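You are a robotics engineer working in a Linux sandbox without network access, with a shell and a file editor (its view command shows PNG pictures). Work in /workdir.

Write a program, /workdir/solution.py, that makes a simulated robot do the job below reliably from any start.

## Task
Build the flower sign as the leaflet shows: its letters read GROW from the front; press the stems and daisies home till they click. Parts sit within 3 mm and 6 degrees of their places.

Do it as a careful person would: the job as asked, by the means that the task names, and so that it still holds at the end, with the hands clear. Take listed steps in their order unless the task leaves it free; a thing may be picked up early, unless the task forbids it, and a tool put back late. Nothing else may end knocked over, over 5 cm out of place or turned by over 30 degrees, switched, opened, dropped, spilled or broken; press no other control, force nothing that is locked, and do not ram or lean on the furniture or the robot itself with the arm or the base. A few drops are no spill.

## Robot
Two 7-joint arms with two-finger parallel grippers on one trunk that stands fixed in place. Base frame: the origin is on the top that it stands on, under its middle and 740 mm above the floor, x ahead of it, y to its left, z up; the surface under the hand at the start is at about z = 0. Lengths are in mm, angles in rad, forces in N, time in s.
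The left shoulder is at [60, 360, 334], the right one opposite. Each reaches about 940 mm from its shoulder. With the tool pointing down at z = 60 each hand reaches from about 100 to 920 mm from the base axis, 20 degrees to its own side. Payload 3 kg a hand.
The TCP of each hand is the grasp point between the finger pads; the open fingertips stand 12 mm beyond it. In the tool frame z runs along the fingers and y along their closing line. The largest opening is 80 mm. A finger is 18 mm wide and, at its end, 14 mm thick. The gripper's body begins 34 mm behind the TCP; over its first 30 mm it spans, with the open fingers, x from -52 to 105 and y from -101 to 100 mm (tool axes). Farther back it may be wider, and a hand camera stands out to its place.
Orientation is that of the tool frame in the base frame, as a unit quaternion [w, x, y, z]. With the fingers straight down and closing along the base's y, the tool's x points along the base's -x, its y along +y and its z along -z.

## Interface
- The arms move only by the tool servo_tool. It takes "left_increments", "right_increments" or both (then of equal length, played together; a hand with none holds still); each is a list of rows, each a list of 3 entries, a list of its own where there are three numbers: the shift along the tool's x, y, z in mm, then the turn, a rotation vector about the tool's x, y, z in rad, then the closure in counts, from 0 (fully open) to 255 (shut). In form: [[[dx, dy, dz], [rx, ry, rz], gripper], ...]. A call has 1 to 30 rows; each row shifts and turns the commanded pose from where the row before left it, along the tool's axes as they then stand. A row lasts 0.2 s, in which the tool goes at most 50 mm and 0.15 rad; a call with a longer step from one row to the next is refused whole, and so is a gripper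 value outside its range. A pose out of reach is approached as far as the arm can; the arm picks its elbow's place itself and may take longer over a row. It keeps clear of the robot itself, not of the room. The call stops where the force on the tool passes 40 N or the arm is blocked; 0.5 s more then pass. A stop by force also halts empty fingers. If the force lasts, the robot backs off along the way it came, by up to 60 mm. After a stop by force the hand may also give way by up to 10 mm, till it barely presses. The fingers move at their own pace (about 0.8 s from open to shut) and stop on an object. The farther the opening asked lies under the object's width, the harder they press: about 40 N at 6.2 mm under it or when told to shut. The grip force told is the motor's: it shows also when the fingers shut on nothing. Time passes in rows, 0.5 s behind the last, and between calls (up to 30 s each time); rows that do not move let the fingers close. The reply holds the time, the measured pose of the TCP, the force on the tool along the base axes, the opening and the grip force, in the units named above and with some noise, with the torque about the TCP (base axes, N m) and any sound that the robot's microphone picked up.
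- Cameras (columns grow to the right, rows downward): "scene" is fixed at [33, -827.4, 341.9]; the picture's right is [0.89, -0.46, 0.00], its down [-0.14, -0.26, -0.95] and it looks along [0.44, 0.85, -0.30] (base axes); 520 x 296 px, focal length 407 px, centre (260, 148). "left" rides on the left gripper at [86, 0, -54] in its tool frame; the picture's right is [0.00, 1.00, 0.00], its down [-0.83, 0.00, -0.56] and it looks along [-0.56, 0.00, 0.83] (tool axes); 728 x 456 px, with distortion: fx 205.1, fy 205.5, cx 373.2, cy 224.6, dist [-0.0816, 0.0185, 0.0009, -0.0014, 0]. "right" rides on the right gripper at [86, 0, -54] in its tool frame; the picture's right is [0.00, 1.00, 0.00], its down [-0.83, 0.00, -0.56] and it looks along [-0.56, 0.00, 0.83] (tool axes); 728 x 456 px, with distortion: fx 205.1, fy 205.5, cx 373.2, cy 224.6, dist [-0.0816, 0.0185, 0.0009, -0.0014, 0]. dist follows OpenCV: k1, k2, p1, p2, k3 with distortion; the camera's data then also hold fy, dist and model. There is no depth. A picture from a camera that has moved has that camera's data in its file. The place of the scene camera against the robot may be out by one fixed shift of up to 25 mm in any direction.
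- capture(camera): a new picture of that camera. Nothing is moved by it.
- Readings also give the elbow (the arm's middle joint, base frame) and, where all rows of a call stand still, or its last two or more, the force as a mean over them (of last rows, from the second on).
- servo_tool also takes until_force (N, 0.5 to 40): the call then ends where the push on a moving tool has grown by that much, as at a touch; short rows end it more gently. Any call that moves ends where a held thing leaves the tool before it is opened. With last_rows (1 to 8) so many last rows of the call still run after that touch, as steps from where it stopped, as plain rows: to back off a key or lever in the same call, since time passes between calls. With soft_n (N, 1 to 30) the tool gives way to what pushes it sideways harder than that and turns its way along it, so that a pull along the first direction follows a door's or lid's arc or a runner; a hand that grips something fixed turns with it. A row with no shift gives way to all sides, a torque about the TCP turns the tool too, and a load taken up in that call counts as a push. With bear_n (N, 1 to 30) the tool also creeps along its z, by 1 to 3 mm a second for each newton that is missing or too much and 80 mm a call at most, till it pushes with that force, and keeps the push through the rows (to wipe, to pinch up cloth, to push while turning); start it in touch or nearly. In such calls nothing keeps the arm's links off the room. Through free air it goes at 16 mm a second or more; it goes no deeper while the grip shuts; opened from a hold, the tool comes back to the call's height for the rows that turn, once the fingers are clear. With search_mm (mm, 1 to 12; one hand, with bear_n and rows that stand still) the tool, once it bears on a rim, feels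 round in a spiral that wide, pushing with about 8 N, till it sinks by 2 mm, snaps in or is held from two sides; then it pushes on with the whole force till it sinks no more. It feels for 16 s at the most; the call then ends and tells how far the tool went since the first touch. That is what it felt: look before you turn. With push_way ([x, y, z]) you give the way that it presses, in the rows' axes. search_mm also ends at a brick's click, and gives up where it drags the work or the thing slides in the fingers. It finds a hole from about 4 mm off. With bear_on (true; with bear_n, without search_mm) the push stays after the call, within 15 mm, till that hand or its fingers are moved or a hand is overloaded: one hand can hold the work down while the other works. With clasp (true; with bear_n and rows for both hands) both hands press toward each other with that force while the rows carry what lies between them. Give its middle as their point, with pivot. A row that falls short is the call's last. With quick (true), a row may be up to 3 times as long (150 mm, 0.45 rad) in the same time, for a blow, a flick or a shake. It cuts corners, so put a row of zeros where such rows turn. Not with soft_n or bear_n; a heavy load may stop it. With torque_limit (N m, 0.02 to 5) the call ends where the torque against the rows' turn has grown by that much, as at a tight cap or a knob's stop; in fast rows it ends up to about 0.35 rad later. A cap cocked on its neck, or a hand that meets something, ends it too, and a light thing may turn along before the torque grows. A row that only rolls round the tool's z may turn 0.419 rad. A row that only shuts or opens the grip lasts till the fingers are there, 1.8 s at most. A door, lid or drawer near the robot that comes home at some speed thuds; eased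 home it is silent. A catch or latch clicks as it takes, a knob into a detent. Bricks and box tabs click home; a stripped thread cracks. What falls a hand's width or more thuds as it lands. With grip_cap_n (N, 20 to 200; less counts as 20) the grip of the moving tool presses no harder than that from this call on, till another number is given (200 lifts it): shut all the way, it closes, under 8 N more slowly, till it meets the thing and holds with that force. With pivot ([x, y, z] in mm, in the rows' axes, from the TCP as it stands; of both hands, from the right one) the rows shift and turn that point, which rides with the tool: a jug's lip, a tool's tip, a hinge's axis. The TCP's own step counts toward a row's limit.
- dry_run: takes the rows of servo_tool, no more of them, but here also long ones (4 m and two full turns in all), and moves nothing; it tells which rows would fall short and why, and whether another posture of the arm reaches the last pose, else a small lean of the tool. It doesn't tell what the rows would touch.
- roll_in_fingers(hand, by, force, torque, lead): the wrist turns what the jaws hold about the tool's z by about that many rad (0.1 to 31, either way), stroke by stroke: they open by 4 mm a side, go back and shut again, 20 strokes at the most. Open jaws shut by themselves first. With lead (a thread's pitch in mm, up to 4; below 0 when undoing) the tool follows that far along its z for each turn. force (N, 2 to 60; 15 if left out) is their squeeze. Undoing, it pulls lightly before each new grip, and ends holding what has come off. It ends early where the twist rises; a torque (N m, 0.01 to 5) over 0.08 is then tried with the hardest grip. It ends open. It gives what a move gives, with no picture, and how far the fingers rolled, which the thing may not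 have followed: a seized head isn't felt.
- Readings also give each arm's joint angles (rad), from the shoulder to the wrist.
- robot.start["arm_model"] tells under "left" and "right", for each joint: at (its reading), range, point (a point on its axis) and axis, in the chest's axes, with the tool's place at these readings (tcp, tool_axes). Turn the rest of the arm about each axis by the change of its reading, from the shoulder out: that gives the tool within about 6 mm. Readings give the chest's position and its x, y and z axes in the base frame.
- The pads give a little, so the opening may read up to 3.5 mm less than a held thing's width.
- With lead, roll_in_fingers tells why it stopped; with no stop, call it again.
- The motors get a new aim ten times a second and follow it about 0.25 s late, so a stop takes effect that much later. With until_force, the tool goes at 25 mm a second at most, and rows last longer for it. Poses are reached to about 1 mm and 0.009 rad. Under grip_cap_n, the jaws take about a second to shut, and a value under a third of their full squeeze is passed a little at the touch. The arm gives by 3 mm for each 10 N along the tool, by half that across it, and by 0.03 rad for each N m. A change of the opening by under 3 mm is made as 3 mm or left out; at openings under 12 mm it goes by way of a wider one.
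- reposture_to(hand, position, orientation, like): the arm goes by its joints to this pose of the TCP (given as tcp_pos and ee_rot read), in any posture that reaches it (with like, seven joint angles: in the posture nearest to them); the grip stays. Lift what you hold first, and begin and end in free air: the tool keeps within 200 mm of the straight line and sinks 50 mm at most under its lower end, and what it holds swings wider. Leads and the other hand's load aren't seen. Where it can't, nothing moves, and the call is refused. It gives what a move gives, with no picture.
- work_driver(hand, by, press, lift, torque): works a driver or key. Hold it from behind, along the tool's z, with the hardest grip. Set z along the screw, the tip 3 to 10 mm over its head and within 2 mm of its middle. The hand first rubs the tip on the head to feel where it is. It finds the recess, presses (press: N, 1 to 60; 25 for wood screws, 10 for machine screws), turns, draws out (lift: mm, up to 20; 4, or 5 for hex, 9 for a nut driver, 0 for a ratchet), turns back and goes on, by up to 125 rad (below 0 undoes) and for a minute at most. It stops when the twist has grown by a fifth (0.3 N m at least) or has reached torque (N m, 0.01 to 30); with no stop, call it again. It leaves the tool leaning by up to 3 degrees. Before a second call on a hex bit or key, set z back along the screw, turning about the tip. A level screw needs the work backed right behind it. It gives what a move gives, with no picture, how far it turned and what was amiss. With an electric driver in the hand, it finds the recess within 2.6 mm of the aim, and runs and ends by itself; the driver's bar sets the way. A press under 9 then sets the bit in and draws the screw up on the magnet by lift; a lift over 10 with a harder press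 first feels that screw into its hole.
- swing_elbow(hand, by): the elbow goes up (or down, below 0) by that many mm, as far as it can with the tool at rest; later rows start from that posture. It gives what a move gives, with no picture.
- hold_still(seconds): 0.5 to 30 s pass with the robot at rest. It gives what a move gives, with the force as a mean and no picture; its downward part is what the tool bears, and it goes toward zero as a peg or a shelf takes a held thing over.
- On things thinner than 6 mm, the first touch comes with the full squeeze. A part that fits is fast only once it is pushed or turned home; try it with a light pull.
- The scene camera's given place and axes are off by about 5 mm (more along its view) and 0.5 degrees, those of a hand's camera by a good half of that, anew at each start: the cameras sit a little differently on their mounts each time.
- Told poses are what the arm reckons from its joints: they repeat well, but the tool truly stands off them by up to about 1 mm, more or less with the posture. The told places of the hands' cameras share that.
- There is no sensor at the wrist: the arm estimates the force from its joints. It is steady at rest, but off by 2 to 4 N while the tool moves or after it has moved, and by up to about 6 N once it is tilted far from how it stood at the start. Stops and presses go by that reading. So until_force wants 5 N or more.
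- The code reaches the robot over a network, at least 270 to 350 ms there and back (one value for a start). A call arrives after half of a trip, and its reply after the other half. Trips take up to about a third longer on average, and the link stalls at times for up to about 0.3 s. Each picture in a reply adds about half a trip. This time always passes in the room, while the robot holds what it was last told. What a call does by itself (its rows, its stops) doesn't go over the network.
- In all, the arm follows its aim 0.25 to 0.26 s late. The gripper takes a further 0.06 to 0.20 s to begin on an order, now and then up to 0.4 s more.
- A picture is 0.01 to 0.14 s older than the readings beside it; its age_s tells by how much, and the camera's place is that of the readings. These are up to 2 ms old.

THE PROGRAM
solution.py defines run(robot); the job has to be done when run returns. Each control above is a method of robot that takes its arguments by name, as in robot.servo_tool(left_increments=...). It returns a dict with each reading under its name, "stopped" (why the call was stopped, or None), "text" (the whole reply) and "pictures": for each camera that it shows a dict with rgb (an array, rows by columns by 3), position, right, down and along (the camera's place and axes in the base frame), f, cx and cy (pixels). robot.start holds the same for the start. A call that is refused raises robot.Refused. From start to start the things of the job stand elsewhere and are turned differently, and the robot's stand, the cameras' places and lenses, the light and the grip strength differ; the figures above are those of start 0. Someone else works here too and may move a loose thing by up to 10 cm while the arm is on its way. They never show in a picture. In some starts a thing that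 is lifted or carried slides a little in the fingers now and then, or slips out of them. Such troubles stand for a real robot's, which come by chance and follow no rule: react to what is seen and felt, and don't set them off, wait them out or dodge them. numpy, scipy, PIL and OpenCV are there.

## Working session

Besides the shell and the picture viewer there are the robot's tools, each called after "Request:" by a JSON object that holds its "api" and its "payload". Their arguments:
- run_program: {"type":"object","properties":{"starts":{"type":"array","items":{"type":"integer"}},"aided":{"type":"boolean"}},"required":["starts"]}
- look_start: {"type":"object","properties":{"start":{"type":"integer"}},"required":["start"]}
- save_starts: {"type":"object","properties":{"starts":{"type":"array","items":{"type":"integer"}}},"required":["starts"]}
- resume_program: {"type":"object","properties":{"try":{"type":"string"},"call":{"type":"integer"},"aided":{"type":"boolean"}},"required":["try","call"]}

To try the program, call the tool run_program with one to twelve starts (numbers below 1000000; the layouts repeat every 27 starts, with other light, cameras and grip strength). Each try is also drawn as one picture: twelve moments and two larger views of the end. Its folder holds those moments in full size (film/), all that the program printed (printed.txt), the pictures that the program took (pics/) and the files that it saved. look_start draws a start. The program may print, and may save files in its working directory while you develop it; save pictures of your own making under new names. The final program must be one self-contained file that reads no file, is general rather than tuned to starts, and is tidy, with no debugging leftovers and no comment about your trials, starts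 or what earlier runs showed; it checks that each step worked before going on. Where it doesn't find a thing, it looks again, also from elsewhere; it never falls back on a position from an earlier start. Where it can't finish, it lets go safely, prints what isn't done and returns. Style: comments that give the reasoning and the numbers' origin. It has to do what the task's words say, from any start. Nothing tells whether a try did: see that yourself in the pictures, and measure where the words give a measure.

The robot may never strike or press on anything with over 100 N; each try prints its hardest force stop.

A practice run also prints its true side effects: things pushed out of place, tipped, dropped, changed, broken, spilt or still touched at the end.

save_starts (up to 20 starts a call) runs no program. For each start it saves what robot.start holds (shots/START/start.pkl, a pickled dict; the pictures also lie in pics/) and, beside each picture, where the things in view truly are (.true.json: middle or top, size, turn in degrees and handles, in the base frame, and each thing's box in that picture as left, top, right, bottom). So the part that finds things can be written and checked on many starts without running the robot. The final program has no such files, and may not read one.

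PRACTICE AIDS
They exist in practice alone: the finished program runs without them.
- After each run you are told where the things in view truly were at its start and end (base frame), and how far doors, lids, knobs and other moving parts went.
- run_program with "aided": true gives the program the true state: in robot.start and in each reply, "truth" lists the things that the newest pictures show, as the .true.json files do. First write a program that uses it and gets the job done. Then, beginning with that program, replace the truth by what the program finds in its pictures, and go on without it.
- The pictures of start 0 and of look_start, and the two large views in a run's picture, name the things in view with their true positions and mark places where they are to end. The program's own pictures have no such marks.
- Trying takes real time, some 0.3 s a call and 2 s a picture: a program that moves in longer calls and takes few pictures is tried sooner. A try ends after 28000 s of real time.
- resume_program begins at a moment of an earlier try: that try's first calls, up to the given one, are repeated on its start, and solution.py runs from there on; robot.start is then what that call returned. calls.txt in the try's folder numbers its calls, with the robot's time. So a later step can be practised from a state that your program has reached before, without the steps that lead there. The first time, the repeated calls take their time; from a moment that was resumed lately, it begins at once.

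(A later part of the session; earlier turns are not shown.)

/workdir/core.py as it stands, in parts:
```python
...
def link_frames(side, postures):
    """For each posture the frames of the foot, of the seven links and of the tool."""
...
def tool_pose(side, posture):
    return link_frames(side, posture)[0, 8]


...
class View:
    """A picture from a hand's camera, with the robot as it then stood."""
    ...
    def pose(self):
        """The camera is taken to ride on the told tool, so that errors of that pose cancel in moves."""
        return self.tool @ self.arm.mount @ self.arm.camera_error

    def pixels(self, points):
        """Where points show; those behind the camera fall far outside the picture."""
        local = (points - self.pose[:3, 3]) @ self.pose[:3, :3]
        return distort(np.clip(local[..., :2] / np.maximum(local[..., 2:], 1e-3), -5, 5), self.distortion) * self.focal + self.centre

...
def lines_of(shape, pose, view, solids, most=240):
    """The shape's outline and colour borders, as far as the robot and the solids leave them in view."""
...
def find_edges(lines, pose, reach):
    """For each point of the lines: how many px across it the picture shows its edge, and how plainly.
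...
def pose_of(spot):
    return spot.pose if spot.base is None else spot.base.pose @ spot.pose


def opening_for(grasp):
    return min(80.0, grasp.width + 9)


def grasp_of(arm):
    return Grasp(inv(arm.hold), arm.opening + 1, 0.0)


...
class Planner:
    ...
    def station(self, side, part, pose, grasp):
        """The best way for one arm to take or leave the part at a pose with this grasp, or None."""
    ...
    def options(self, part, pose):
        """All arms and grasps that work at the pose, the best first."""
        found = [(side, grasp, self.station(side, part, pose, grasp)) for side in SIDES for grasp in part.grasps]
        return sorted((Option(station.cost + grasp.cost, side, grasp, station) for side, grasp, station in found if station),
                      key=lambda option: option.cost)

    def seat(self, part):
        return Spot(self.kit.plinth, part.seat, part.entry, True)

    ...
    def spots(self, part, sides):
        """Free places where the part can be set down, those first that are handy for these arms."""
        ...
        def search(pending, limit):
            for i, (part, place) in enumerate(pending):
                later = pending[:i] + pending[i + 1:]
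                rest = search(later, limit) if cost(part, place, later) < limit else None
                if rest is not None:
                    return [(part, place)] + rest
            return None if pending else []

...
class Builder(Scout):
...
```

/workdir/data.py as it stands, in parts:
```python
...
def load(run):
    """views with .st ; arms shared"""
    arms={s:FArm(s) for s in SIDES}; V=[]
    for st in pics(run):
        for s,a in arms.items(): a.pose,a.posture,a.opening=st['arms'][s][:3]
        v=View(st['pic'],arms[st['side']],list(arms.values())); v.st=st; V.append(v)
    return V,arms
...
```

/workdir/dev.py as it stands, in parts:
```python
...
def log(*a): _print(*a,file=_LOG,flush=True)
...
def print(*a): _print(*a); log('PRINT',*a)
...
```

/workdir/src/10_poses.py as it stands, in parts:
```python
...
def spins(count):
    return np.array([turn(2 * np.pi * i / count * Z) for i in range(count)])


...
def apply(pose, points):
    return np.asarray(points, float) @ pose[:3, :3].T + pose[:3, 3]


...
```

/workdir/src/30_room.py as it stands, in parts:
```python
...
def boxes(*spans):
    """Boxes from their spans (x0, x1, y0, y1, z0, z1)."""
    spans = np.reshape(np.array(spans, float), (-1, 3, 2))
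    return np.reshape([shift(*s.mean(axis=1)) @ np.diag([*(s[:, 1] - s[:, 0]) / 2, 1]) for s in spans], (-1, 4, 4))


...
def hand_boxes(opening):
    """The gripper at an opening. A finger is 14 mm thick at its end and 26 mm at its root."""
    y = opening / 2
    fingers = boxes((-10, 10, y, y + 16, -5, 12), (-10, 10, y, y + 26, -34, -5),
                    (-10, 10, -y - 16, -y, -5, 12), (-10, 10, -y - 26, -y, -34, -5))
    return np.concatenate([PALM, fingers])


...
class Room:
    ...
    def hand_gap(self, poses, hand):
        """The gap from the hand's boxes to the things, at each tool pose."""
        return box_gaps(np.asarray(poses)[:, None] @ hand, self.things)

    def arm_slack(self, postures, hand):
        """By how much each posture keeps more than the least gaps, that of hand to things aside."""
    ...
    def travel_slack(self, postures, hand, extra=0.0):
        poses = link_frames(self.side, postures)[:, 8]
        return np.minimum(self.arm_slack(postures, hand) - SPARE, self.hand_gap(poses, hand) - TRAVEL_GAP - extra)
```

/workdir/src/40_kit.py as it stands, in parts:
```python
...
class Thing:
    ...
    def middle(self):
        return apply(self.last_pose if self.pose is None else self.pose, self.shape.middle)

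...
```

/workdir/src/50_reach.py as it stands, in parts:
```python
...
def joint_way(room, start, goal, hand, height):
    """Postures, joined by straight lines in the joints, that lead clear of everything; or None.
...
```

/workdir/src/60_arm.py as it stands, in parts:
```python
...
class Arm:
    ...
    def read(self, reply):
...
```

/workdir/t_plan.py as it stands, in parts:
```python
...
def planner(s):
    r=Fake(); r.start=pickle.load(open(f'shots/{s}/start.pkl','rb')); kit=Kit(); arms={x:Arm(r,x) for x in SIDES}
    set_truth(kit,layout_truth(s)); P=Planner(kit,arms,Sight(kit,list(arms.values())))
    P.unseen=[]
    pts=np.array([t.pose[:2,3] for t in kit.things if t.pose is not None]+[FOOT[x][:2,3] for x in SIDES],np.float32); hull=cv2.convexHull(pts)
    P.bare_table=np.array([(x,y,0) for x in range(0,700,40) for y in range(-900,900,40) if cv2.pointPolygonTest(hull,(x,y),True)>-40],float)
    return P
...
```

Request:
{"api": "run_program", "payload": {"starts": [27,29], "aided": true}}

```text
start 27: the program ran to its end; ended at 240 s after 113 calls; force stops 0; side effects: none; picture: runs/022_start27/film.png
truly, at the start (base frame, mm): sign plinth middle [200.0, 52.0, 14.0], turned -94.0 degrees; gee letter middle [383.0, 225.0, 53.0], turned 92.0 degrees; ar letter middle [313.0, 224.0, 53.0], turned -88.0 degrees; oh letter middle [310.0, 319.0, 53.0], turned -88.0 degrees; double-u letter middle [380.0, 318.0, 53.0], turned -88.0 degrees; little pot middle [517.0, -256.0, 14.0], turned 56.0 degrees; little pot middle [390.0, -140.0, 14.0], turned -157.0 degrees; long stem middle [360.0, -305.0, 75.0], turned -90.0 degrees; daisy head middle [317.0, -392.0, 9.0], turned 162.0 degrees; short stem middle [360.0, -225.0, 57.0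], turned -90.0 degrees; daisy head middle [237.0, -282.0, 9.0], turned -95.0 degrees; leaflet middle [557.0, 9.0, 133.0], turned -91.0 degrees; flower holder middle [320.0, -265.0, 14.0], turned -90.0 degrees; letter holder middle [347.0, 273.0, 11.0], turned -88.0 degrees; pencil middle [600.0, -500.0, 4.0], turned -50.0 degrees
truly, at the end (base frame, mm): sign plinth middle [200.0, 52.0, 14.0], turned -94.0 degrees; gee letter middle [208.0, 161.0, 60.0], turned -94.0 degrees; ar letter middle [272.0, 224.0, 35.0], turned -87.0 degrees; oh letter middle [310.0, 319.0, 53.0], turned -88.0 degrees; double-u letter middle [380.0, 318.0, 53.0], turned -88.0 degrees; little pot middle [517.0, -256.0, 14.0], turned 56.0 degrees; little pot middle [390.0, -140.0, 14.0], turned -157.0 degrees; daisy head middle [317.0, -392.0, 9.0], turned 162.0 degrees; daisy head middle [237.0, -282.0, 9.0], turned -95.0 degrees
Setback: the R slipped out of the fingers
Setback: the R does not show at its place
Setback: no way was found to bring the R and the O and the W into place
Setback: no way was found to bring the R and the O and the W into place
Setback: no way was found to bring the R and the O and the W into place
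Setback: no way was found to bring the R and the O and the W into place
Setback: no way was found to bring the R and the O and the W into place
Setback: no way was found to bring the R and the O and the W into place
Setback: no way was found to bring the R and the O and the W into place
Setback: no way was found to bring the R and the O and the W into place
Setback: no way was found to bring the R and the O and the W into place
Setback: no way was found to bring the R and the O and the W into place
Setback: no way was found to bring the R and the O and the W into place
Setback: no way was found to bring the R and the O and the W into place
Setback: no way was found to bring the R and the O and the W into place
Setback: no way was found to bring the R and the O and the W into place
Setback: no way was found to bring the R and the O and the W into place
Giving up: there were too many setbacks
Not in place: R, O, W, long stem, short stem, pot for the long stem, pot for the short stem, white daisy, purple daisy

start 29: the program ran to its end; ended at 612 s after 366 calls; force stops 1, the hardest at 40 N; side effects: none; picture: runs/022_start29/film.png
truly, at the start (base frame, mm): sign plinth middle [240.0, 70.0, 14.0], turned -90.0 degrees; gee letter middle [458.0, 365.0, 53.0], turned 96.0 degrees; ar letter middle [388.0, 359.0, 53.0], turned -84.0 degrees; oh letter middle [379.0, 454.0, 53.0], turned -84.0 degrees; double-u letter middle [449.0, 457.0, 53.0], turned -84.0 degrees; little pot middle [104.0, 54.0, 14.0], turned 137.0 degrees; little pot middle [343.0, -437.0, 14.0], turned 107.0 degrees; long stem middle [382.0, -282.0, 75.0], turned -80.0 degrees; daisy head middle [349.0, -101.0, 9.0], turned 116.0 degrees; short stem middle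 [368.0, -204.0, 57.0], turned -80.0 degrees; daisy head middle [154.0, -123.0, 9.0], turned 13.0 degrees; leaflet middle [548.0, 60.0, 133.0], turned -81.0 degrees; flower holder middle [336.0, -250.0, 14.0], turned -80.0 degrees; letter holder middle [418.0, 410.0, 11.0], turned -84.0 degrees; pencil middle [600.0, -500.0, 4.0], turned -50.0 degrees; masking tape middle [600.0, 640.0, 13.0], turned -90.0 degrees
truly, at the end (base frame, mm): sign plinth middle [240.0, 70.0, 14.0], turned -90.0 degrees; gee letter middle [240.0, 179.0, 60.0], turned -90.0 degrees; ar letter middle [241.0, 111.0, 60.0], turned -90.0 degrees; oh letter middle [240.0, 41.0, 60.0], turned 90.0 degrees; double-u letter middle [240.0, -33.0, 60.0], turned -90.0 degrees; little pot middle [241.0, -105.0, 42.0], turned 35.0 degrees; little pot middle [240.0, 245.0, 42.0], turned 111.0 degrees; long stem middle [240.0, 245.0, 80.0], turned -22.0 degrees; daisy head middle [240.0, 245.0, 147.0], turned 116.0 degrees; short stem middle [240.0, -105.0, 62.0], turned -90.0 degrees; daisy head middle [240.0, -105.0, 113.0], turned 0.0 degrees
Setback: there is no clear way for the left arm
Setback: there is no clear way for the right arm
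Setback: the hand has too little room with the pot for the long stem
The sign is built.
```

```bash
cd /workdir; cat > lg.sh <<'EOF'
#!/bin/bash
# usage: lg.sh run [sed range] ; compact log
sed 's/ q \[[^]]*\]//; s/_increments//; s/until_force/uf/; s/{.every row is in reach.: ..}/ok/' /workdir/runs/$1/log.txt | sed -n "${2:-1,\$}p" | cut -c1-${3:-200}
EOF
chmod +x lg.sh; ./lg.sh 022_start27 | grep -v "repos" | head -130
```

```text
  #1 1.4 servo {'left': 3} [512.4 115.1 420. ] F [ 0.2  0.3 -0.7] w 80.0 0.0  
  #2 2.9 servo {'right': 3} [ 451.4 -251.5  420.3] F [-0.9  2.1  0.7] w 80.0 0.0  
  #8 view000 left
  #11 view001 left
  #14 view002 left
  #20 view003 right
  #23 view004 right
  #26 view005 right
   find plinth m 0.44 n 1269 4.6s [202.  51.  -0.] err [ 1.7 -1.1 -0. ] tilt 0.0/0 dyaw -0.1
   find leaflet m 0.49 n 1013 0.7s [557.   9.   0.] err [0.2 0.  0. ] tilt 0.0/0 dyaw 0.2
   find G m 0.55 n 550 0.5s [383. 224.  21.] err [-0.4 -0.6  0.1] tilt 0.3/2 dyaw -1.0
   find R m 0.45 n 663 0.5s [312. 224.  21.] err [-0.6  0.3  0.1] tilt 0.2/0 dyaw -1.0
   find O m 0.47 n 594 0.8s [309. 319.  21.] err [-0.7  0.3  0.2] tilt 0.9/2 dyaw -178.5
   find long stem m 0.44 n 328 1.0s [ 359. -306.    8.] err [-0.4 -0.8 -0.5] tilt 0.6/0
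   find short stem m 0.38 n 251 0.9s [ 360. -226.    8.] err [-0.2 -1.2  0. ] tilt 0.2/0
   find letter holder m 0.40 n 531 2.3s [346. 272.   0.] no truth
   find flower holder m 0.54 n 749 1.0s [ 319. -266.    0.] err [-0.7 -1.1  0. ] tilt 0.0/0 dyaw -0.2
   find W m 0.41 n 526 1.0s [381. 317.  21.] err [ 0.4 -0.5  0.1] tilt 0.2/0 dyaw -0.7
   find pot for the long stem m 0.44 n 244 0.5s [ 517. -257.    0.] err [-0.4 -0.5  0.1] tilt 0.2/0
   find pot for the short stem m 0.41 n 268 0.9s [ 389. -140.    0.] err [-0.6 -0.4  0.1] tilt 0.2/0
   find white daisy m 0.55 n 338 0.6s [ 316. -393.   -0.] err [-0.8 -1.1  0.2] tilt 0.1/0
   find purple daisy m 0.44 n 341 0.7s [ 236. -283.   -0.] err [-1.  -0.9  0.2] tilt 0.3/0
OVERVIEW 17s missing [] bare 287 cam [array([-1.6, -1.6,  1.8,  0.1, -0.1,  0.2]), array([ 1.9, -0.7, -3.9,  0.1, -0. , -0.1])]
INSPECT G
  #29 view006 right
  #33 view007 right
   inspected G [0.38 0.32 0.43 0.33] err [ 0.2 -0.   0.1] tilt 0.4/2 dyaw 0.4
INSPECT R
  #37 view008 right
   inspected R [0.49 0.36] err [1.2 0.2 0.1] tilt 0.3/0 dyaw -1.2
ORDER ['G', 'R', 'W', 'O'] 3s
=== TAKE G r0 cost 0.3  real 98
  #38 85.8 servo {'right': 1} [381.2 223.6 165.9] F [-2.1  0.3  2. ] w 26.7 0.0  
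  #42 view009 right
   refit G m 0.63 n 86 moved [ 0.4 -1.   0. ] err [ 0.6 -1.   0.1] tilt 0.5/2 dyaw -0.2
  #43 dry r ok
  #44 95.3 servo {'right': 3, 'uf': 12} [383.7 224.3 112.7] F [-0.5  2.1  3. ] w 26.7 0.2  
  #46 view010 right
   refit G m 0.63 n 87 moved [-0.1  0.1 -0. ] err [ 0.4 -0.9  0.1] tilt 0.7/2 dyaw -0.2
  #47 99.2 servo {'right': 2, 'uf': 12} [383.1 223.5  86.6] F [-0.3  1.1  2.3] w 26.7 0.1  
  #49 view011 right
   refit G m 0.63 n 89 moved [ 0.1 -0.4  0.1] err [ 0.5 -1.3  0.2] tilt 0.9/2 dyaw -0.7
  #50 102.5 servo {'right': 1} [383.1 223.5  86.8] F [-0.3  1.2  2.3] w 17.7 36.1  
  #51 104.2 servo {'right': 4} [383.  222.6 132.5] F [-0.5  1.4  0.4] w 17.7 36.2  
=== PUT G seat
  #57 view012 right
   hold G True m [0.65 0.66] foot moved [ 0.1 -0.1 -1.2] pitch -0.1 err [0.8 1.4 2.2] tilt 0.3/1 dyaw -0.5
   refit plinth m 0.70 n 131 moved [0.1 1.7 0. ] err [-0.4  0.9 -0. ] tilt 0.0/0 dyaw -0.4
   here plinth [-0.04 -0.01  0.2  -0.    0.02 -0.  ]
  #58 dry r ok
  #59 117.6 servo {'right': 3, 'uf': 12} [208.3 160.1 113.7] F [-1.   1.5  1.2] w 17.7 35.8  
  #61 view013 right
   hold G True m [0.69 0.7 ] foot moved [ 0.1 -0.  -0.2] pitch -0.2 err [0.3 1.6 1.5] tilt 0.5/1 dyaw 0.0
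   refit plinth m 0.70 n 133 moved [0.3 0.  0. ] err [-0.1  1.  -0. ] tilt 0.0/0 dyaw -0.3
   here plinth [-0.01  0.02  0.26  0.    0.02  0.01]
  #62 120.7 servo {'right': 1, 'uf': 12} [207.4 159.9 107.6] F [-1.   1.7  0.7] w 17.7 36.0  
  #63 122.6 servo {'right': 5, 'uf': 13} [208.  160.7  94.2] F [-0.6  1.3  8.4] w 17.7 36.1  
LEFT G 1.6 of 11.0 
  #64 124.5 servo {'right': 1} [207.9 160.7  94.1] F [0.  1.  1.3] w 27.6 0.1  
  #65 126.2 servo {'right': 4} [208.6 160.4 135.7] F [-1.5  0.7  0. ] w 27.6 0.0  
  #67 view014 right
REVIEW ['G']
   seat G m 0.67 n 86 [-1.1  0.   1.8 -0.2 -1.2 -0.4] True
=== DONE
=== TAKE R r0 cost 0.3  real 161
  #68 130.1 servo {'right': 1} [208.6 160.4 135.4] F [-1.6  0.7  0. ] w 27.6 0.0  
  #72 view015 right
   refit R m 0.54 n 87 moved [-1.   0.9  0.1] err [0.2 1.1 0.2] tilt 0.3/0 dyaw -0.7
  #73 dry r ok
  #74 137.9 servo {'right': 3, 'uf': 12} [312.5 225.1 112.2] F [-0.2  1.3  1.8] w 27.6 0.1  
  #76 view016 right
   refit R m 0.52 n 88 moved [0.2 0.2 0.1] err [0.4 1.3 0.2] tilt 0.2/0 dyaw -0.6
  #77 141.8 servo {'right': 2, 'uf': 12} [313.9 225.4  87.2] F [-2.6  0.7  2.3] w 27.6 0.0  
  #79 view017 right
   refit R m 0.51 n 81 moved [-0.2  0.5  0.1] err [0.3 1.8 0.3] tilt 0.4/0 dyaw -0.7
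  #80 145.0 servo {'right': 1} [314.  225.3  87.4] F [-2.4  0.7  2.3] w 17.7 35.5  
  #81 146.8 servo {'right': 4} [313.6 225.  131.8] F [-2.3  1.4  0. ] w 0.0 28.0  {'stopped': 'stopped in row 4 (right hand): the held thing left the tool; the commanded pose is now the measured one'}
PRINT Setback: the R slipped out of the fingers
  #82 148.3 servo {'right': 1} [313.6 225.  131.6] F [-2.2  1.2  0. ] w 27.0 0.1  
  #83 149.4 servo {'right': 1} [313.6 225.3 132.8] F [-1.8  0.8  0.2] w 27.0 0.1  
  #86 view018 right
  #89 view019 right
   refit plinth m 0.50 n 359 moved [ 0.5 -0.7 -0. ] err [ 0.4  0.3 -0. ] tilt 0.0/0 dyaw -0.2
   refit letter holder m 0.58 n 337 moved [ 1.6  1.6 -0. ] err [ 0.9  1.  -0.5] tilt 0.0/0 dyaw 179.6
   refit flower holder m 0.00 n 0 moved [0. 0. 0.] no truth
   refit leaflet m 0.61 n 333 moved [ 1.7  1.6 -0. ] err [1.9 1.7 0. ] tilt 0.0/0 dyaw 0.2
   refit O m 0.45 n 224 moved [ 1.7  1.7 -0. ] err [1.  1.9 0.2] tilt 0.8/2 dyaw 179.1
   refit W m 0.33 n 302 moved [ 1.4  1.4 -0. ] err [1.8 0.9 0.1] tilt 0.2/0 dyaw -0.4
   refit long stem m 0.00 n 0 moved [0. 0. 0.] no truth
   refit short stem m 0.00 n 0 moved [0. 0. 0.] no truth
   refit pot for the long stem m 0.00 n 0 moved [0. 0. 0.] err [-0.4 -0.5  0.1] tilt 0.2/0
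   refit pot for the short stem m 0.51 n 63 moved [ 0.2 -0.4  0. ] err [-0.4 -0.8  0.1] tilt 0.4/0
   refit white daisy m 0.00 n 0 moved [0. 0. 0.] err [-0.8 -1.1  0.2] tilt 0.1/0
   refit purple daisy m 0.00 n 0 moved [0. 0. 0.] err [-1.  -0.9  0.2] tilt 0.3/0
   find R m 0.32 n 259 2.3s [286. 240.  12.] err [ 2.4 -1.3  1.3] tilt 40.8/82 dyaw -52.3
   seat R m 0.01 n 242 [-0. -0.  0. -0. -0. -0.] True
INSPECT R
  #92 view020 right
   find R m 0.17 n 116 1.0s [240. 199.  27.] err [-4.6 -7.4 -7.5] tilt 90.1/82 dyaw 140.0
  #96 view021 right
   find R m 0.20 n 244 1.7s [291. 243.  14.] err [-5.2  2.7 -6.2] tilt 63.3/82 dyaw 117.3
PRINT Setback: the R does not show at its place
  #99 view022 right
  #102 view023 right
   refit plinth m 0.44 n 441 moved [-0.3 -1.5 -0. ] err [-0.3 -0.5 -0. ] tilt 0.0/0 dyaw -0.2
   refit letter holder m 0.49 n 331 moved [ 0.9  0.4 -0. ] err [ 0.2 -0.2 -0.5] tilt 0.0/0 dyaw 179.5
   refit flower holder m 0.00 n 0 moved [0. 0. 0.] err [-0.7 -1.1  0. ] tilt 0.0/0 dyaw -0.2
   refit leaflet m 0.52 n 235 moved [3.1 1.9 0. ] err [3.2 2.  0. ] tilt 0.0/0 dyaw 0.4
   refit O m 0.35 n 248 moved [ 2.7 -0.7 -0. ] err [ 1.9 -0.4  0.2] tilt 0.4/2 dyaw 176.4
   refit W m 0.31 n 261 moved [ 1.   0.9 -0. ] err [1.4 0.4 0.1] tilt 0.6/0 dyaw -0.2
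   refit long stem m 0.00 n 0 moved [0. 0. 0.] no truth
   refit short stem m 0.00 n 0 moved [0. 0. 0.] no truth
   refit pot for the long stem m 0.00 n 0 moved [0. 0. 0.] err [-0.4 -0.5  0.1] tilt 0.2/0
   refit pot for the short stem m 0.00 n 0 moved [0. 0. 0.] err [-0.6 -0.4  0.1] tilt 0.2/0
   refit white daisy m 0.00 n 0 moved [0. 0. 0.] err [-0.8 -1.1  0.2] tilt 0.1/0
   refit purple daisy m 0.00 n 0 moved [0. 0. 0.] err [-1.  -0.9  0.2] tilt 0.3/0
   find R m 0.53 n 343 2.0s [304. 225.  31.] err [ 0.1 -0.5 -0. ] tilt 82.2/82 dyaw 0.0
   seat R m 0.02 n 229 [-0.   0.2 -0.  -0.   0.  -0. ] True
INSPECT R
  #106 view024 right
   find R m 0.49 n 169 1.2s [304. 226.  37.] err [ 0.3 -0.1  5.6] tilt 82.9/82 dyaw 0.5
  #110 view025 right
   find R m 0.20 n 239 2.1s [290. 231.   1.] err [-1.   2.5 -8.8] tilt 38.0/82 dyaw 25.8
   inspected R [0.54 0.37 0.23 0.22 0.15 0.14 0.24 0.22 0.19 0.21 0.24 0.24] err [ 0.3 -0.3  0.6] tilt 81.8/82 dyaw 0.7
PRINT Setback: no way was found to bring the R and the O and the W into place
PRINT Setback: no way was found to bring the R and the O and the W into place
PRINT Setback: no way was found to bring the R and the O and the W into place
PRINT Setback: no way was found to bring the R and the O and the W into place
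PRINT Setback: no way was found to bring the R and the O and the W into place
PRINT Setback: no way was found to bring the R and the O and the W into place
```

View /workdir/runs/022_start27/film.png

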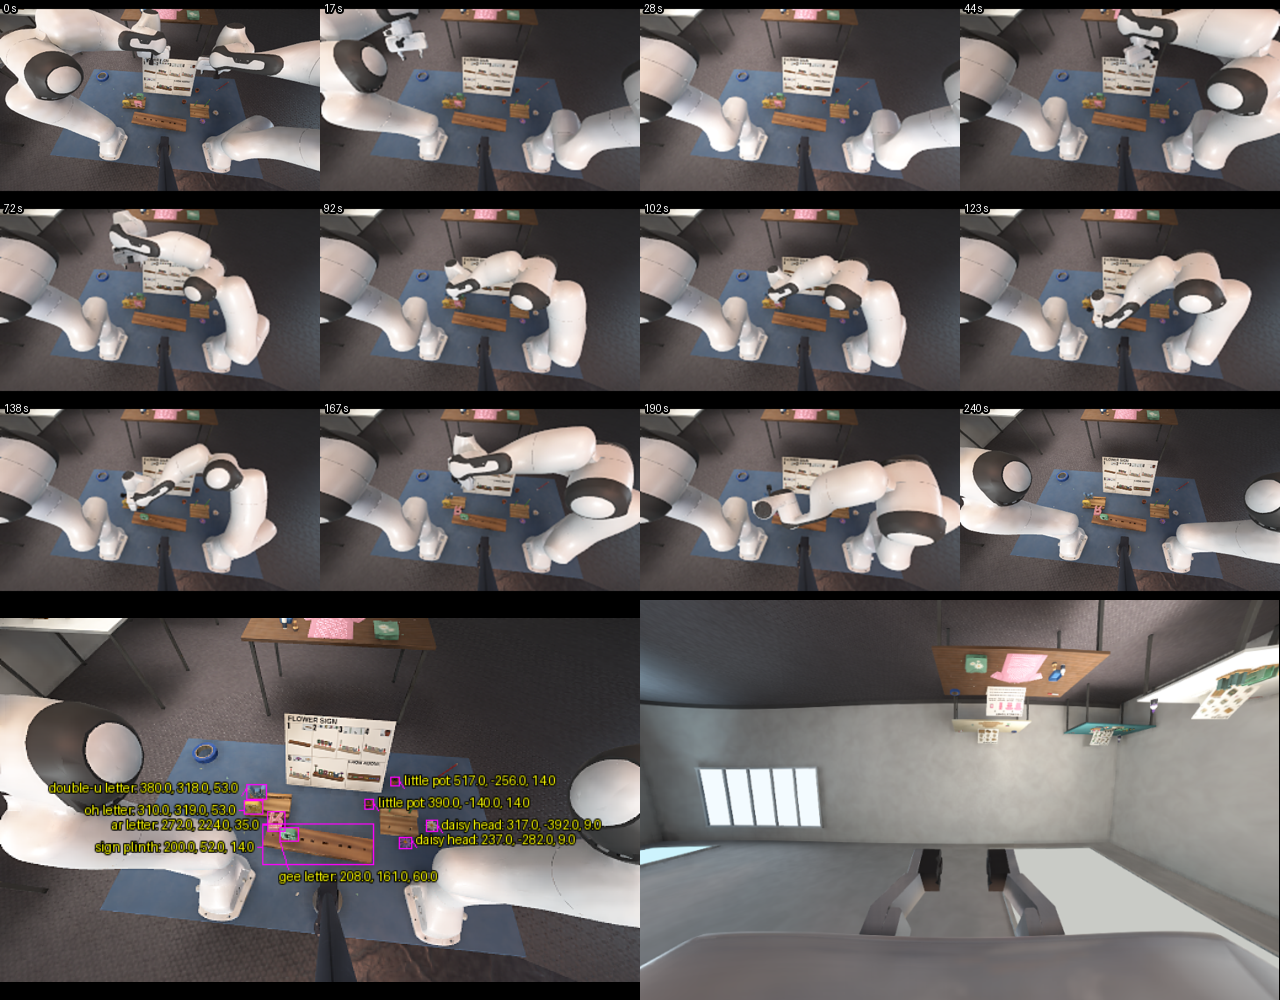

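```bash
cd /workdir; cat > rp.py <<'EOF'
"""offline replay of dev runs"""
import pickle,glob,time,sys,os
exec(''.join(open(f).read() for f in sorted(glob.glob('/workdir/src/[0-9]*.py'))))
np.set_printoptions(precision=2,suppress=True,linewidth=200)
class FakeRobot:
    class Refused(Exception): pass
def builder(run):
    r=FakeRobot(); r.start=pickle.load(open(f'/workdir/runs/{run}/start.pkl','rb')); b=Builder(r); b.run=run; b.planner.unseen=[]; return b
def restore(b,n,poses=True):
    st=pickle.load(open(f'/workdir/runs/{b.run}/view%03d.pkl'%n,'rb')); T={t.name:t for t in b.kit.things}
    for s,a in b.arms.items():
        for k,v in st['arms'][s].items(): setattr(a,k,v)
        a.part=a.part and T[a.part]
    if poses:
        for t in b.kit.things: t.pose=st['poses'][t.name]
        for p in b.kit.parts: p.fitted=p.name in st['fitted']
    v=View(st['pic'],b.arms[st['side']],b.sight.arms); v.st=st; v.n=n; return v
def nviews(run): return len(glob.glob(f'/workdir/runs/{run}/view*.pkl'))
def thing(b,name): return [t for t in b.kit.things if t.name.startswith(name)][0]
def desc(t): return '%s%s%.0f%s %.1f'%(t.side[0],'w' if t.grasp.width>50 else '',np.degrees(np.arcsin(t.grasp.pose[2,0])),'@' if abs(t.grasp.pose[0,3])>9 else '',t.cost)
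def sheet(ims,cols,name):
    h=max(i.shape[0] for i in ims); w=max(i.shape[1] for i in ims)
    ims=[cv2.copyMakeBorder(i,0,h-i.shape[0],0,w-i.shape[1],0) for i in ims]; ims+=[np.zeros_like(ims[0])]*(-len(ims)%cols)
    cv2.imwrite('/workdir/v/'+name+'.png',np.vstack([np.hstack(ims[i:i+cols]) for i in range(0,len(ims),cols)]))
def draw(view,L=(),crop=None,zoom=1):
    im=view.rgb[:,:,::-1].astype(np.uint8); x0,y0,x1,y1=crop or (0,0,728,456)
    im=cv2.resize(im[y0:y1,x0:x1],None,fx=zoom,fy=zoom,interpolation=cv2.INTER_CUBIC)
    for px,col in L:
        for u in px: cv2.circle(im,(int(((u[0]-x0+.5)*zoom-.5)*8),int(((u[1]-y0+.5)*zoom-.5)*8)),5,col,-1,cv2.LINE_AA,3)
    return im
def around(view,pt,half):
    c=view.pixels(np.array(pt)[None])[0]; x=int(np.clip(c[0]-half,0,728-2*half)); y=int(np.clip(c[1]-half,0,456-2*half)); return x,y,x+2*half,y+2*half
def overlay(v,shape,pose,solids,half=60,zoom=4,reach=3,crop=None):
    l=lines_of(shape,pose,v,solids); L=[]
    if len(l.points):
        px=v.pixels(apply(pose,l.points)); m,pl=find_edges(l,pose,reach); q=px+m[:,None]*l.across
        L=[(px,(0,255,0)),(q[pl>.25],(0,0,255)),(q[pl<=.25],(255,255,0))]
    return draw(v,L,crop or around(v,apply(pose,shape.middle),half),zoom)
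EOF
cat > t31.py <<'EOF'
from rp import *
b=builder('022_start27'); v=restore(b,25); R=thing(b,'R'); P=b.planner
print(R.pose)
V=[restore(b,n,False) for n in (20,22,24,25)]
sheet([draw(v,(),around(v,R.middle(),80),3) for v in V],4,'a')
takes=P.options(R,R.pose); print('takes',[desc(t) for t in takes])
for g in R.grasps:
    works=R.pose@R.spins@g.pose
    if works[0,2,2]<.1:
        room=P.room('right',but=[R],clear_of=R.pose[:3,3]); h=hand_boxes(opening_for(g))
        print(g.width,round(np.degrees(np.arcsin(g.pose[2,0]))),g.pose[:3,3],'down %.2f'%works[0,2,2],np.array([room.hand_gap(works,h[i:i+1])[0] for i in range(9)]).round())
for t in takes:
    for s in P.spots(R,['left','right']): print(desc(t),s.pose[:3,3],s.pose[0,0],bool(P.station(t.side,R,pose_of(s),t.grasp)))
EOF
OMP_NUM_THREADS=1 python3 t31.py
```

```text
[[  0.05   0.14  -0.99 303.79]
 [ -1.    -0.01  -0.05 225.21]
 [ -0.02   0.99   0.13  30.68]
 [  0.     0.     0.     1.  ]]
takes []
18.0 0 [ 0.  0. 66.] down -0.13 [-56. -54.   1.  28.   7.  23.  20. -19. -27.]
18.0 12 [ 0.  0. 66.] down -0.13 [-57. -55. -11.  20.   9.  23.  13. -20. -27.]
18.0 -12 [ 0.  0. 66.] down -0.14 [-56. -54.   2.  25.   6.  23.  25. -19. -27.]
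18.0 24 [ 0.  0. 66.] down -0.12 [-58. -57. -25.  11.   8.  23.   8. -20. -28.]
18.0 -24 [ 0.  0. 66.] down -0.13 [-57. -55.   3.  22.  15.  23.  25. -20. -27.]
18.0 35 [ 0.  0. 66.] down -0.10 [-59. -58. -27.  17.   7.  23.   4. -20. -28.]
18.0 -35 [ 0.  0. 66.] down -0.12 [-58. -56.   3.  19.  26.  23.  25. -20. -28.]
18.0 45 [ 0.  0. 66.] down -0.08 [-65. -62. -13.  20.   6.  23.   4. -20. -28.]
18.0 55 [ 0.  0. 66.] down -0.06 [-67. -72.  -7.  20.   5.  23.   5. -20. -28.]
18.0 0 [19.  0. 60.] down -0.13 [-57. -55.  -7.  14.   6.  22.   2. -21. -28.]
18.0 15 [19.  0. 60.] down -0.13 [-59. -57. -23.   1.   6.  22.  -3. -21. -29.]
18.0 30 [19.  0. 60.] down -0.11 [-63. -59. -17.   7.   6.  22.  -3. -21. -29.]
18.0 45 [19.  0. 60.] down -0.08 [-64. -70.  -7.  12.   5.  22.  -1. -21. -29.]
18.0 60 [19.  0. 60.] down -0.05 [-63. -86.  -7.  11.   3.  20.   5. -21. -28.]
18.0 75 [19.  0. 60.] down -0.02 [-64. -65.   4.   4.  -6.  17.  13. -20. -27.]
18.0 90 [19.  0. 60.] down 0.02 [-66. -68.  14.  -1.  -2.  19.  19. -20. -25.]
18.0 0 [-19.   0.  60.] down -0.13 [-57. -55.  -2.  27.   9.  23.  25. -20. -28.]
18.0 -15 [-19.   0.  60.] down -0.14 [-57. -55.   2.  24.  25.  23.  25. -20. -24.]
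18.0 -30 [-19.   0.  60.] down -0.13 [-58. -56.   3.  20.  29.  22.  25. -20. -22.]
18.0 -45 [-19.   0.  60.] down -0.11 [-59. -58.   3.   9.  26.  22.  24. -20. -19.]
55.0 0 [ 0.  0. 50.] down -0.13 [-16. -17.  12. -66. -27.  -0.   1.  -1.  -1.]
55.0 15 [ 0.  0. 50.] down -0.39 [-18. -28.  12. -47.  -7.  -0.   3.  -2.   1.]
55.0 30 [ 0.  0. 50.] down -0.61 [-16. -40.  14. -21.   7.  -0.   5.  -3.   4.]
55.0 45 [ 0.  0. 50.] down -0.80 [-11. -41.  17.   1.  14.  -1.   8.  -4.   6.]
55.0 55 [ 0.    9.83 56.88] down -0.89 [-11. -26.  31.  27.  14.   5.  21.   4.   7.]
55.0 70 [ 0.    8.46 53.08] down -0.98 [ 3. -8. 40. 31. 13.  5. 22.  3. 18.]
18.0 0 [ 0.  0. 66.] down -0.13 [-56. -54.   2.  -4.   5. -19. -27.  23.  20.]
18.0 12 [ 0.  0. 66.] down -0.14 [-56. -54.   2.  -1.   7. -19. -27.  23.  25.]
18.0 -12 [ 0.  0. 66.] down -0.13 [-57. -55.   3.  -7.   2. -20. -27.  23.  13.]
18.0 24 [ 0.  0. 66.] down -0.13 [-57. -55.   6.   1.   9. -20. -27.  23.  25.]
18.0 -24 [ 0.  0. 66.] down -0.12 [-58. -57.   3. -11.  -8. -20. -28.  23.   8.]
18.0 35 [ 0.  0. 66.] down -0.12 [-58. -56.  12.   9.   9. -20. -28.  23.  25.]
18.0 -35 [ 0.  0. 66.] down -0.10 [-59. -58.   3. -11. -17. -20. -28.  23.   4.]
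18.0 45 [ 0.  0. 66.] down -0.11 [-59. -58.  16.  15.   7. -20. -28.  23.  25.]
18.0 55 [ 0.  0. 66.] down -0.09 [-60. -59.  19.  19.   6. -20. -28.  23.  24.]
18.0 0 [-19.   0.  60.] down -0.13 [-57. -55.   7.  -7.   5. -20. -28.  23.  25.]
18.0 15 [-19.   0.  60.] down -0.14 [-57. -55.  20.  -1.   7. -20. -24.  23.  25.]
18.0 30 [-19.   0.  60.] down -0.13 [-58. -56.  26.   1.   7. -20. -22.  22.  25.]
18.0 45 [-19.   0.  60.] down -0.11 [-59. -58.  24.  12.   7. -20. -19.  22.  24.]
18.0 60 [-19.   0.  60.] down -0.08 [-60. -60.  22.  17.  17. -20. -16.  22.  24.]
18.0 75 [-19.   0.  60.] down -0.05 [-62. -62.  14.  15.  31. -20. -14.  23.  24.]
18.0 90 [-19.   0.  60.] down -0.02 [-63. -64.  -0.  25.  30. -20. -11.  23.  23.]
18.0 0 [19. -0. 60.] down -0.13 [-57. -55.   1.  -5.   4. -21. -28.  22.   2.]
18.0 -15 [19. -0. 60.] down -0.13 [-59. -57.   2.  -9.   1. -21. -29.  22.  -3.]
18.0 -30 [19. -0. 60.] down -0.11 [-63. -59.   2. -11.  -6. -21. -29.  22.  -3.]
18.0 -45 [19. -0. 60.] down -0.08 [-64. -70.   1.  -5.  -6. -21. -29.  22.  -1.]
55.0 0 [ 0.  0. 50.] down -0.13 [-16. -17. -21.  17.  13.  -1.  -1.  -0.   1.]
55.0 -15 [ 0.  0. 50.] down -0.39 [-18. -28. -21.  28.  13.  -2.   1.  -0.   3.]
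55.0 -30 [ 0.  0. 50.] down -0.61 [-16. -40.  -4.  40.  15.  -3.   4.  -0.   5.]
```

View /workdir/v/a.png

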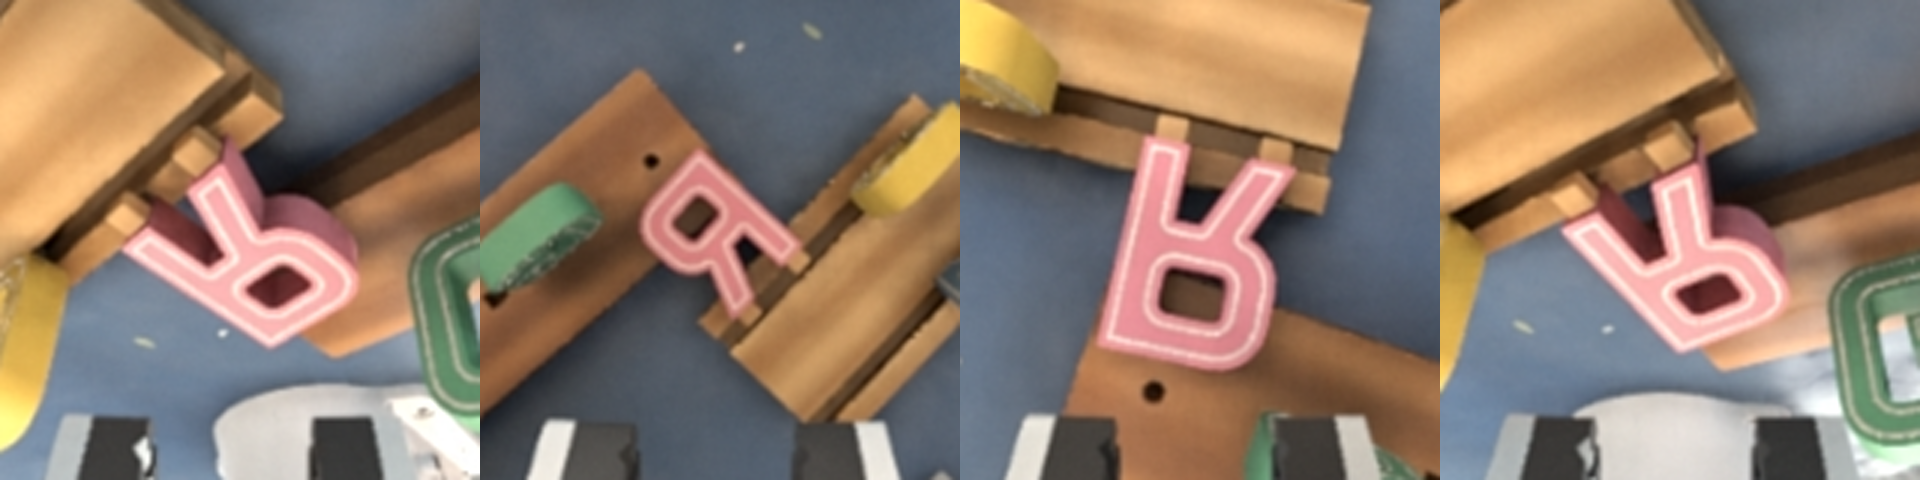

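```bash
cd /workdir; ./lg.sh 022_start29 | grep -E "^(===|LEFT|PRESS|PRINT|INSP|ORDER|END|OVERV|DOUBT)|inspected|seat |stopped" | grep -v "=== DONE" | cut -c1-170; ./lg.sh 022_start29 | grep -B7 -A3 "PRINT Setback" | cut -c1-170
```

```text
OVERVIEW 14s missing [] bare 285 cam [array([-1.3,  0.5,  5. ,  0.2, -0. , -0. ]), array([-1.1,  1.1,  1.7,  0.2, -0.2, -0.1])]
INSPECT G
   inspected G [0.47 0.34] err [-0. -1.  0.] tilt 0.2/2 dyaw -2.8
INSPECT R
   inspected R [0.46 0.35] err [ 1.  -0.3  0.1] tilt 0.2/0 dyaw -0.4
ORDER ['G', 'R', 'O', 'W'] 2s
=== TAKE G l24 cost 1.4  real 87
=== PUT G seat
PRINT Setback: there is no clear way for the left arm
=== PUT G seat
  #60 114.7 servo {'left': 5, 'uf': 13} [239.1 177.   94.1] F [0.9 0.6 3.6] w 17.6 27.1  {'stopped': "stopped in row 5 (left hand): the force on the tool changed by as mu
LEFT G 1.5 of 11.0 
   seat G m 0.77 n 84 [-0.8 -0.1  1.4  0.2 -0.7 -0. ] True
ORDER ['R', 'O', 'W'] 2s
=== TAKE R r0 cost 0.7  real 160
=== PUT R seat
LEFT R 0.9 of 11.0 
   seat R m 0.71 n 85 [-0.   0.2  1.3 -0.2  0.8 -0.4] True
=== TAKE O l0 cost 0.8  real 243
=== PUT O seat
  #126 222.0 servo {'left': 5, 'uf': 13} [239.7  42.2  94.4] F [ 0.6 -1.4  1.7] w 17.6 27.5  {'stopped': "stopped in row 5 (left hand): the force on the tool changed by a
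LEFT O 1.5 of 11.0 
   seat O m 0.70 n 86 [ 0.3 -0.   1.7 -0.   0.3 -0.3] True
=== TAKE W l0 cost 0.2  real 330
=== PUT W seat
  #156 266.1 servo {'left': 5, 'uf': 13} [239.4 -32.2  73.9] F [ 0.8 -0.2  3.6] w 17.6 27.4  {'stopped': "stopped in row 5 (left hand): the force on the tool changed by a
LEFT W 0.3 of 11.0 
   seat W m 0.64 n 138 [ 0.1 -0.2  0.7 -0.  -0.5  0. ] True
   seat G m 0.52 n 170 [-0.4 -0.5  0.4 -0.6 -0.9 -0.6] True
   seat R m 0.56 n 141 [-0.1  0.1  0.4 -0.5  0.3 -0.8] True
   seat O m 0.46 n 171 [ 0.3  0.1  0.9 -0.4  1.4  0.3] True
   seat W m 0.27 n 164 [ 0.2 -0.2  0.4 -0.5 -0.1  0.3] True
ORDER ['long stem', 'short stem'] 1s
=== TAKE long stem r0 cost 0.7  real 394
=== PUT long stem seat
LEFT long stem 0.8 of 15.0 
PRESS 22 snap
   seat long stem m 0.63 n 134 [-0.7  0.5 -0.6  0.3 -0.4  5.2] True
=== TAKE short stem l0 cost 0.3  real 434
=== PUT short stem seat
LEFT short stem 1.5 of 15.0 
  #222 369.3 servo {'left': 9, 'uf': 22} [ 240.  -105.8   87. ] F [-0.6  1.   2.6] w 7.2 26.9  {'stopped': 'stopped in row 9 (left hand): the force on the tool passed its
PRESS 22 snap
   seat short stem m 0.58 n 107 [ 0.2 -0.1 -0.  -0.1  0.4  0.2] True
   seat G m 0.54 n 169 [-0.4 -0.7  0.5 -0.7 -0.7 -0.3] True
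   seat R m 0.55 n 144 [ 0.1  0.4  0.5 -0.5  0.4 -0.4] True
   seat O m 0.45 n 171 [ 0.6 -0.4  0.7 -0.6  1.2  0.5] True
   seat W m 0.31 n 163 [ 0.1 -0.5  0.5 -0.5  0.1  0.5] True
   seat long stem m 0.78 n 135 [-0.3 -0.1  0.2  0.4 -0.4 -3.9] True
   seat short stem m 0.69 n 93 [ 0.4 -0.1  0.2  0.3  0.5  1.6] True
ORDER ['pot for the long stem', 'pot for the short stem'] 1s
=== TAKE pot for the long stem r45 cost 2.3  real 484
PRINT Setback: there is no clear way for the right arm
ORDER ['pot for the long stem', 'pot for the short stem'] 1s
=== TAKE pot for the long stem r45 cost 2.8  real 494
PRINT Setback: the hand has too little room with the pot for the long stem
ORDER ['pot for the long stem', 'pot for the short stem'] 4s
=== TAKE pot for the long stem r45 cost 2.1  real 505
=== PUT pot for the long stem seat
LEFT pot for the long stem -0.3 of 118.0 
   seat pot for the long stem m 0.65 n 109 [ 0.1  0.4 -0.  -0.3  0.   0.8] True
=== TAKE pot for the short stem r38 cost 2.5  real 563
=== PUT pot for the short stem seat
LEFT pot for the short stem 1.1 of 83.0 
   seat pot for the short stem m 0.65 n 135 [ 0.7  0.5 -0.2 -0.8  0.7  0.5] True
   seat G m 0.52 n 169 [-0.8 -0.5  0.5 -0.9 -1.4 -0.6] True
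   seat R m 0.53 n 141 [-0.5  0.6  0.6 -0.2  0.4 -1. ] True
   seat O m 0.42 n 172 [ 0.2 -0.2  0.6 -0.3  0.8  0.6] True
   seat W m 0.24 n 161 [-0.4 -0.2  0.4 -0.1 -0.2  0.6] True
   seat long stem m 0.77 n 112 [-0.6  0.3 -0.3  0.2 -0.3 -5.9] True
   seat short stem m 0.67 n 70 [-0.  -0.3 -0.   0.3  0.1  2.2] True
   seat pot for the long stem m 0.60 n 94 [ 0.2  0.7 -0.   0.9 -0.8  0.3] True
   seat pot for the short stem m 0.58 n 93 [-0.1  0.4  0.3  1.   0.9  0.7] True
ORDER ['white daisy', 'purple daisy'] 0s
=== TAKE white daisy r0 cost 0.5  real 626
=== PUT white daisy seat
LEFT white daisy 1.0 of 8.0 snap
   seat white daisy m 0.64 n 96 [-0.   0.1  0.   0.5 -0.2 26.7] True
=== TAKE purple daisy l0 cost 0.6  real 683
=== PUT purple daisy seat
LEFT purple daisy 1.0 of 8.0 snap
   seat purple daisy m 0.67 n 98 [-0.1 -0.4  0.5  0.6 -0.8 17.7] True
   seat G m 0.58 n 166 [-0.5 -1.1  0.4 -1.  -1.3 -0.4] True
   seat R m 0.55 n 142 [-0.2  0.3  0.4 -0.1  0.2 -0.9] True
   seat O m 0.47 n 171 [ 0.3 -0.1  0.6 -0.4  1.   0.5] True
   seat W m 0.28 n 160 [ 0.  -0.3  0.3 -0.5 -0.2  0.6] True
   seat long stem m 0.84 n 72 [-0.2 -0.1 -0.   0.1 -0.4 -2.9] True
   seat short stem m 0.39 n 30 [ 0.4  0.2 -0.   0.   0.1  0.5] True
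   seat pot for the long stem m 0.61 n 92 [ 0.4  0.3  0.1  1.1 -0.7  0.3] True
   seat pot for the short stem m 0.56 n 93 [0.3 0.8 0.2 0.6 1.  0.6] True
   seat white daisy m 0.47 n 99 [-0.1  0.3 -0.6  0.3 -0.1 -8.6] True
   seat purple daisy m 0.54 n 106 [ 0.3  0.3  0.1  0.4 -0.4 17. ] True
PRINT The sign is built.
END real 767 cpu 45 clock 612 calls 366 pics 73
   refit G m 0.67 n 86 moved [0.1 0.2 0.1] err [-0.7 -0.4  0.3] tilt 0.6/2 dyaw -0.3
  #45 91.3 servo {'left': 2, 'uf': 12} [457.5 364.8  87.2] F [ 2.5 -1.3  1.9] w 26.6 0.1  
  #47 view010 left
   refit G m 0.71 n 88 moved [-0.  -0.4  0.2] err [-0.7 -0.8  0.4] tilt 0.3/2 dyaw -0.3
  #48 94.6 servo {'left': 1} [457.5 364.8  87. ] F [ 2.5 -1.3  1.7] w 17.6 27.3  
  #49 96.4 servo {'left': 4} [457.  364.7 131.5] F [ 2.9 -1.8  0.3] w 17.6 27.2  
=== PUT G seat
PRINT Setback: there is no clear way for the left arm
=== PUT G seat
  #50 100.0 repos {'hand': 'left'} [456.8 364.9 291.2] F [ 1.9 -0.2 -0.1] w 17.6 26.7 dq 0.03 
  #51 104.2 repos {'hand': 'left'} [240.1 176.6 208.8] F [ 1.1 -0.3  1.2] w 17.6 27.1 dq 0.07 
--
   seat W m 0.31 n 163 [ 0.1 -0.5  0.5 -0.5  0.1  0.5] True
   seat long stem m 0.78 n 135 [-0.3 -0.1  0.2  0.4 -0.4 -3.9] True
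   seat short stem m 0.69 n 93 [ 0.4 -0.1  0.2  0.3  0.5  1.6] True
ORDER ['pot for the long stem', 'pot for the short stem'] 1s
=== TAKE pot for the long stem r45 cost 2.3  real 484
  #231 386.5 repos {'hand': 'left'} [ 321.8 -134.4  644.8] F [ 1.2 -0.4  3.1] w 17.3 0.0 dq 0.05 
  #232 389.2 repos {'hand': 'left'} [ 106.1   44.4 1025.8] F [ 2.6 -2.   3.2] w 17.3 0.1 dq 0.03 
PRINT Setback: there is no clear way for the right arm
ORDER ['pot for the long stem', 'pot for the short stem'] 1s
=== TAKE pot for the long stem r45 cost 2.8  real 494
  #233 396.8 repos {'hand': 'right'} [414.2 123.  548.2] F [0.9 0.1 0.7] w 17.3 0.1 dq 0.05 
  #234 398.9 repos {'hand': 'right'} [102.6  57.2 153. ] F [0.3 2.2 1.3] w 17.3 0.0 dq 0.01 
  #235 400.3 servo {'right': 1} [102.8  57.9 153.3] F [0.2 1.6 1.4] w 44.3 0.0  
  #237 view046 right
   refit pot for the long stem m 0.69 n 130 moved [1.  1.2 0. ] err [0.7 0.6 0.1] tilt 0.4/0
PRINT Setback: the hand has too little room with the pot for the long stem
ORDER ['pot for the long stem', 'pot for the short stem'] 4s
=== TAKE pot for the long stem r45 cost 2.1  real 505
  #238 407.4 servo {'right': 1} [102.7  57.9 153.3] F [0.2 1.5 1.3] w 44.3 0.1  
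```

```bash
cd /workdir; grep -E "#(49|51|232|226|227|228|229|230|234) " runs/022_start29/log.txt | cut -c1-200; cat > t32.py <<'EOF'
from rp import *
import re
def q_of(run,n):
    for l in open(f'runs/{run}/log.txt'):
        if l.startswith('  #%d '%n): return np.array(re.search(r' q \[([^]]*)\]',l).group(1).split(),float)
b=builder('022_start29'); v=restore(b,11); a=b.arms['left']; a.posture=q_of(b.run,49); a.pose=tool_pose('left',a.posture); P=b.planner; G=a.part
st=P.station('left',G,pose_of(P.seat(G)),grasp_of(a)); print(a.posture,st.posture,st.cost)
room=P.room('left'); print(room.travel_slack(np.array([a.posture,st.posture]),a.boxes()),room.arm_slack(np.array([a.posture,st.posture]),a.boxes()))
for h in (165,0):
    t=time.time(); print(joint_way(room,a.posture,st.posture,a.boxes(),h),time.time()-t)
line=np.linspace(a.posture,st.posture,15); print(room.travel_slack(line,a.boxes()).round()); print(link_frames('left',line)[:,8,:3,3].round().T)
EOF
OMP_NUM_THREADS=1 python3 t32.py
```

```text
  #49 96.4 servo {'left_increments': 4} [457.  364.7 131.5] F [ 2.9 -1.8  0.3] w 17.6 27.2 q [-0.15  0.    0.06  2.68  0.8   0.62  0.88]  
  #51 104.2 repos {'hand': 'left'} [240.1 176.6 208.8] F [ 1.1 -0.3  1.2] w 17.6 27.1 q [ 1.78 -0.74 -0.87  2.84 -0.71  1.38 -0.06] dq 0.07 
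  #226 view044 left
  #227 375.5 repos {'hand': 'left'} [ 239.1 -107.1  224.8] F [3.1 1.2 2. ] w 17.3 0.1 q [ 1.05  0.    0.15  2.37 -0.    0.75 -0.1 ] dq 0.01 
  #228 379.8 repos {'hand': 'left'} [340.7  74.6 203.4] F [ 1.4 -1.3  3.6] w 17.3 0.0 q [ 1.15 -0.14 -0.41  2.56  0.15  0.91 -2.5 ] dq 0.05 
  #230 view045 left
  #232 389.2 repos {'hand': 'left'} [ 106.1   44.4 1025.8] F [ 2.6 -2.   3.2] w 17.3 0.1 q [ 1.45 -0.23 -0.01  0.67 -0.01  1.62  0.01] dq 0.03 
  #234 398.9 repos {'hand': 'right'} [102.6  57.2 153. ] F [0.3 2.2 1.3] w 17.3 0.0 q [ 0.79  0.5   0.8   2.06 -0.41  1.56  0.12] dq 0.01 
[-0.15  0.    0.06  2.68  0.8   0.62  0.88] [-1.17  0.6   1.97  2.88 -0.87  1.16  0.03] 0.8799323327024038
[14.42 18.  ] [39. 39.]
None 1.1248602867126465
None 1.2000291347503662
[ 14. -13. -24. -21. -29. -43. -62. -61. -55. -49. -40. -29. -16.  -1.  18.]
[[456. 429. 398. 366. 334. 303. 275. 252. 233. 220. 213. 211. 216. 225. 240.]
 [361. 332. 306. 283. 264. 248. 234. 224. 216. 209. 203. 197. 191. 184. 177.]
 [131. 109.  90.  76.  67.  63.  62.  65.  70.  77.  86.  96. 107. 121. 139.]]
```

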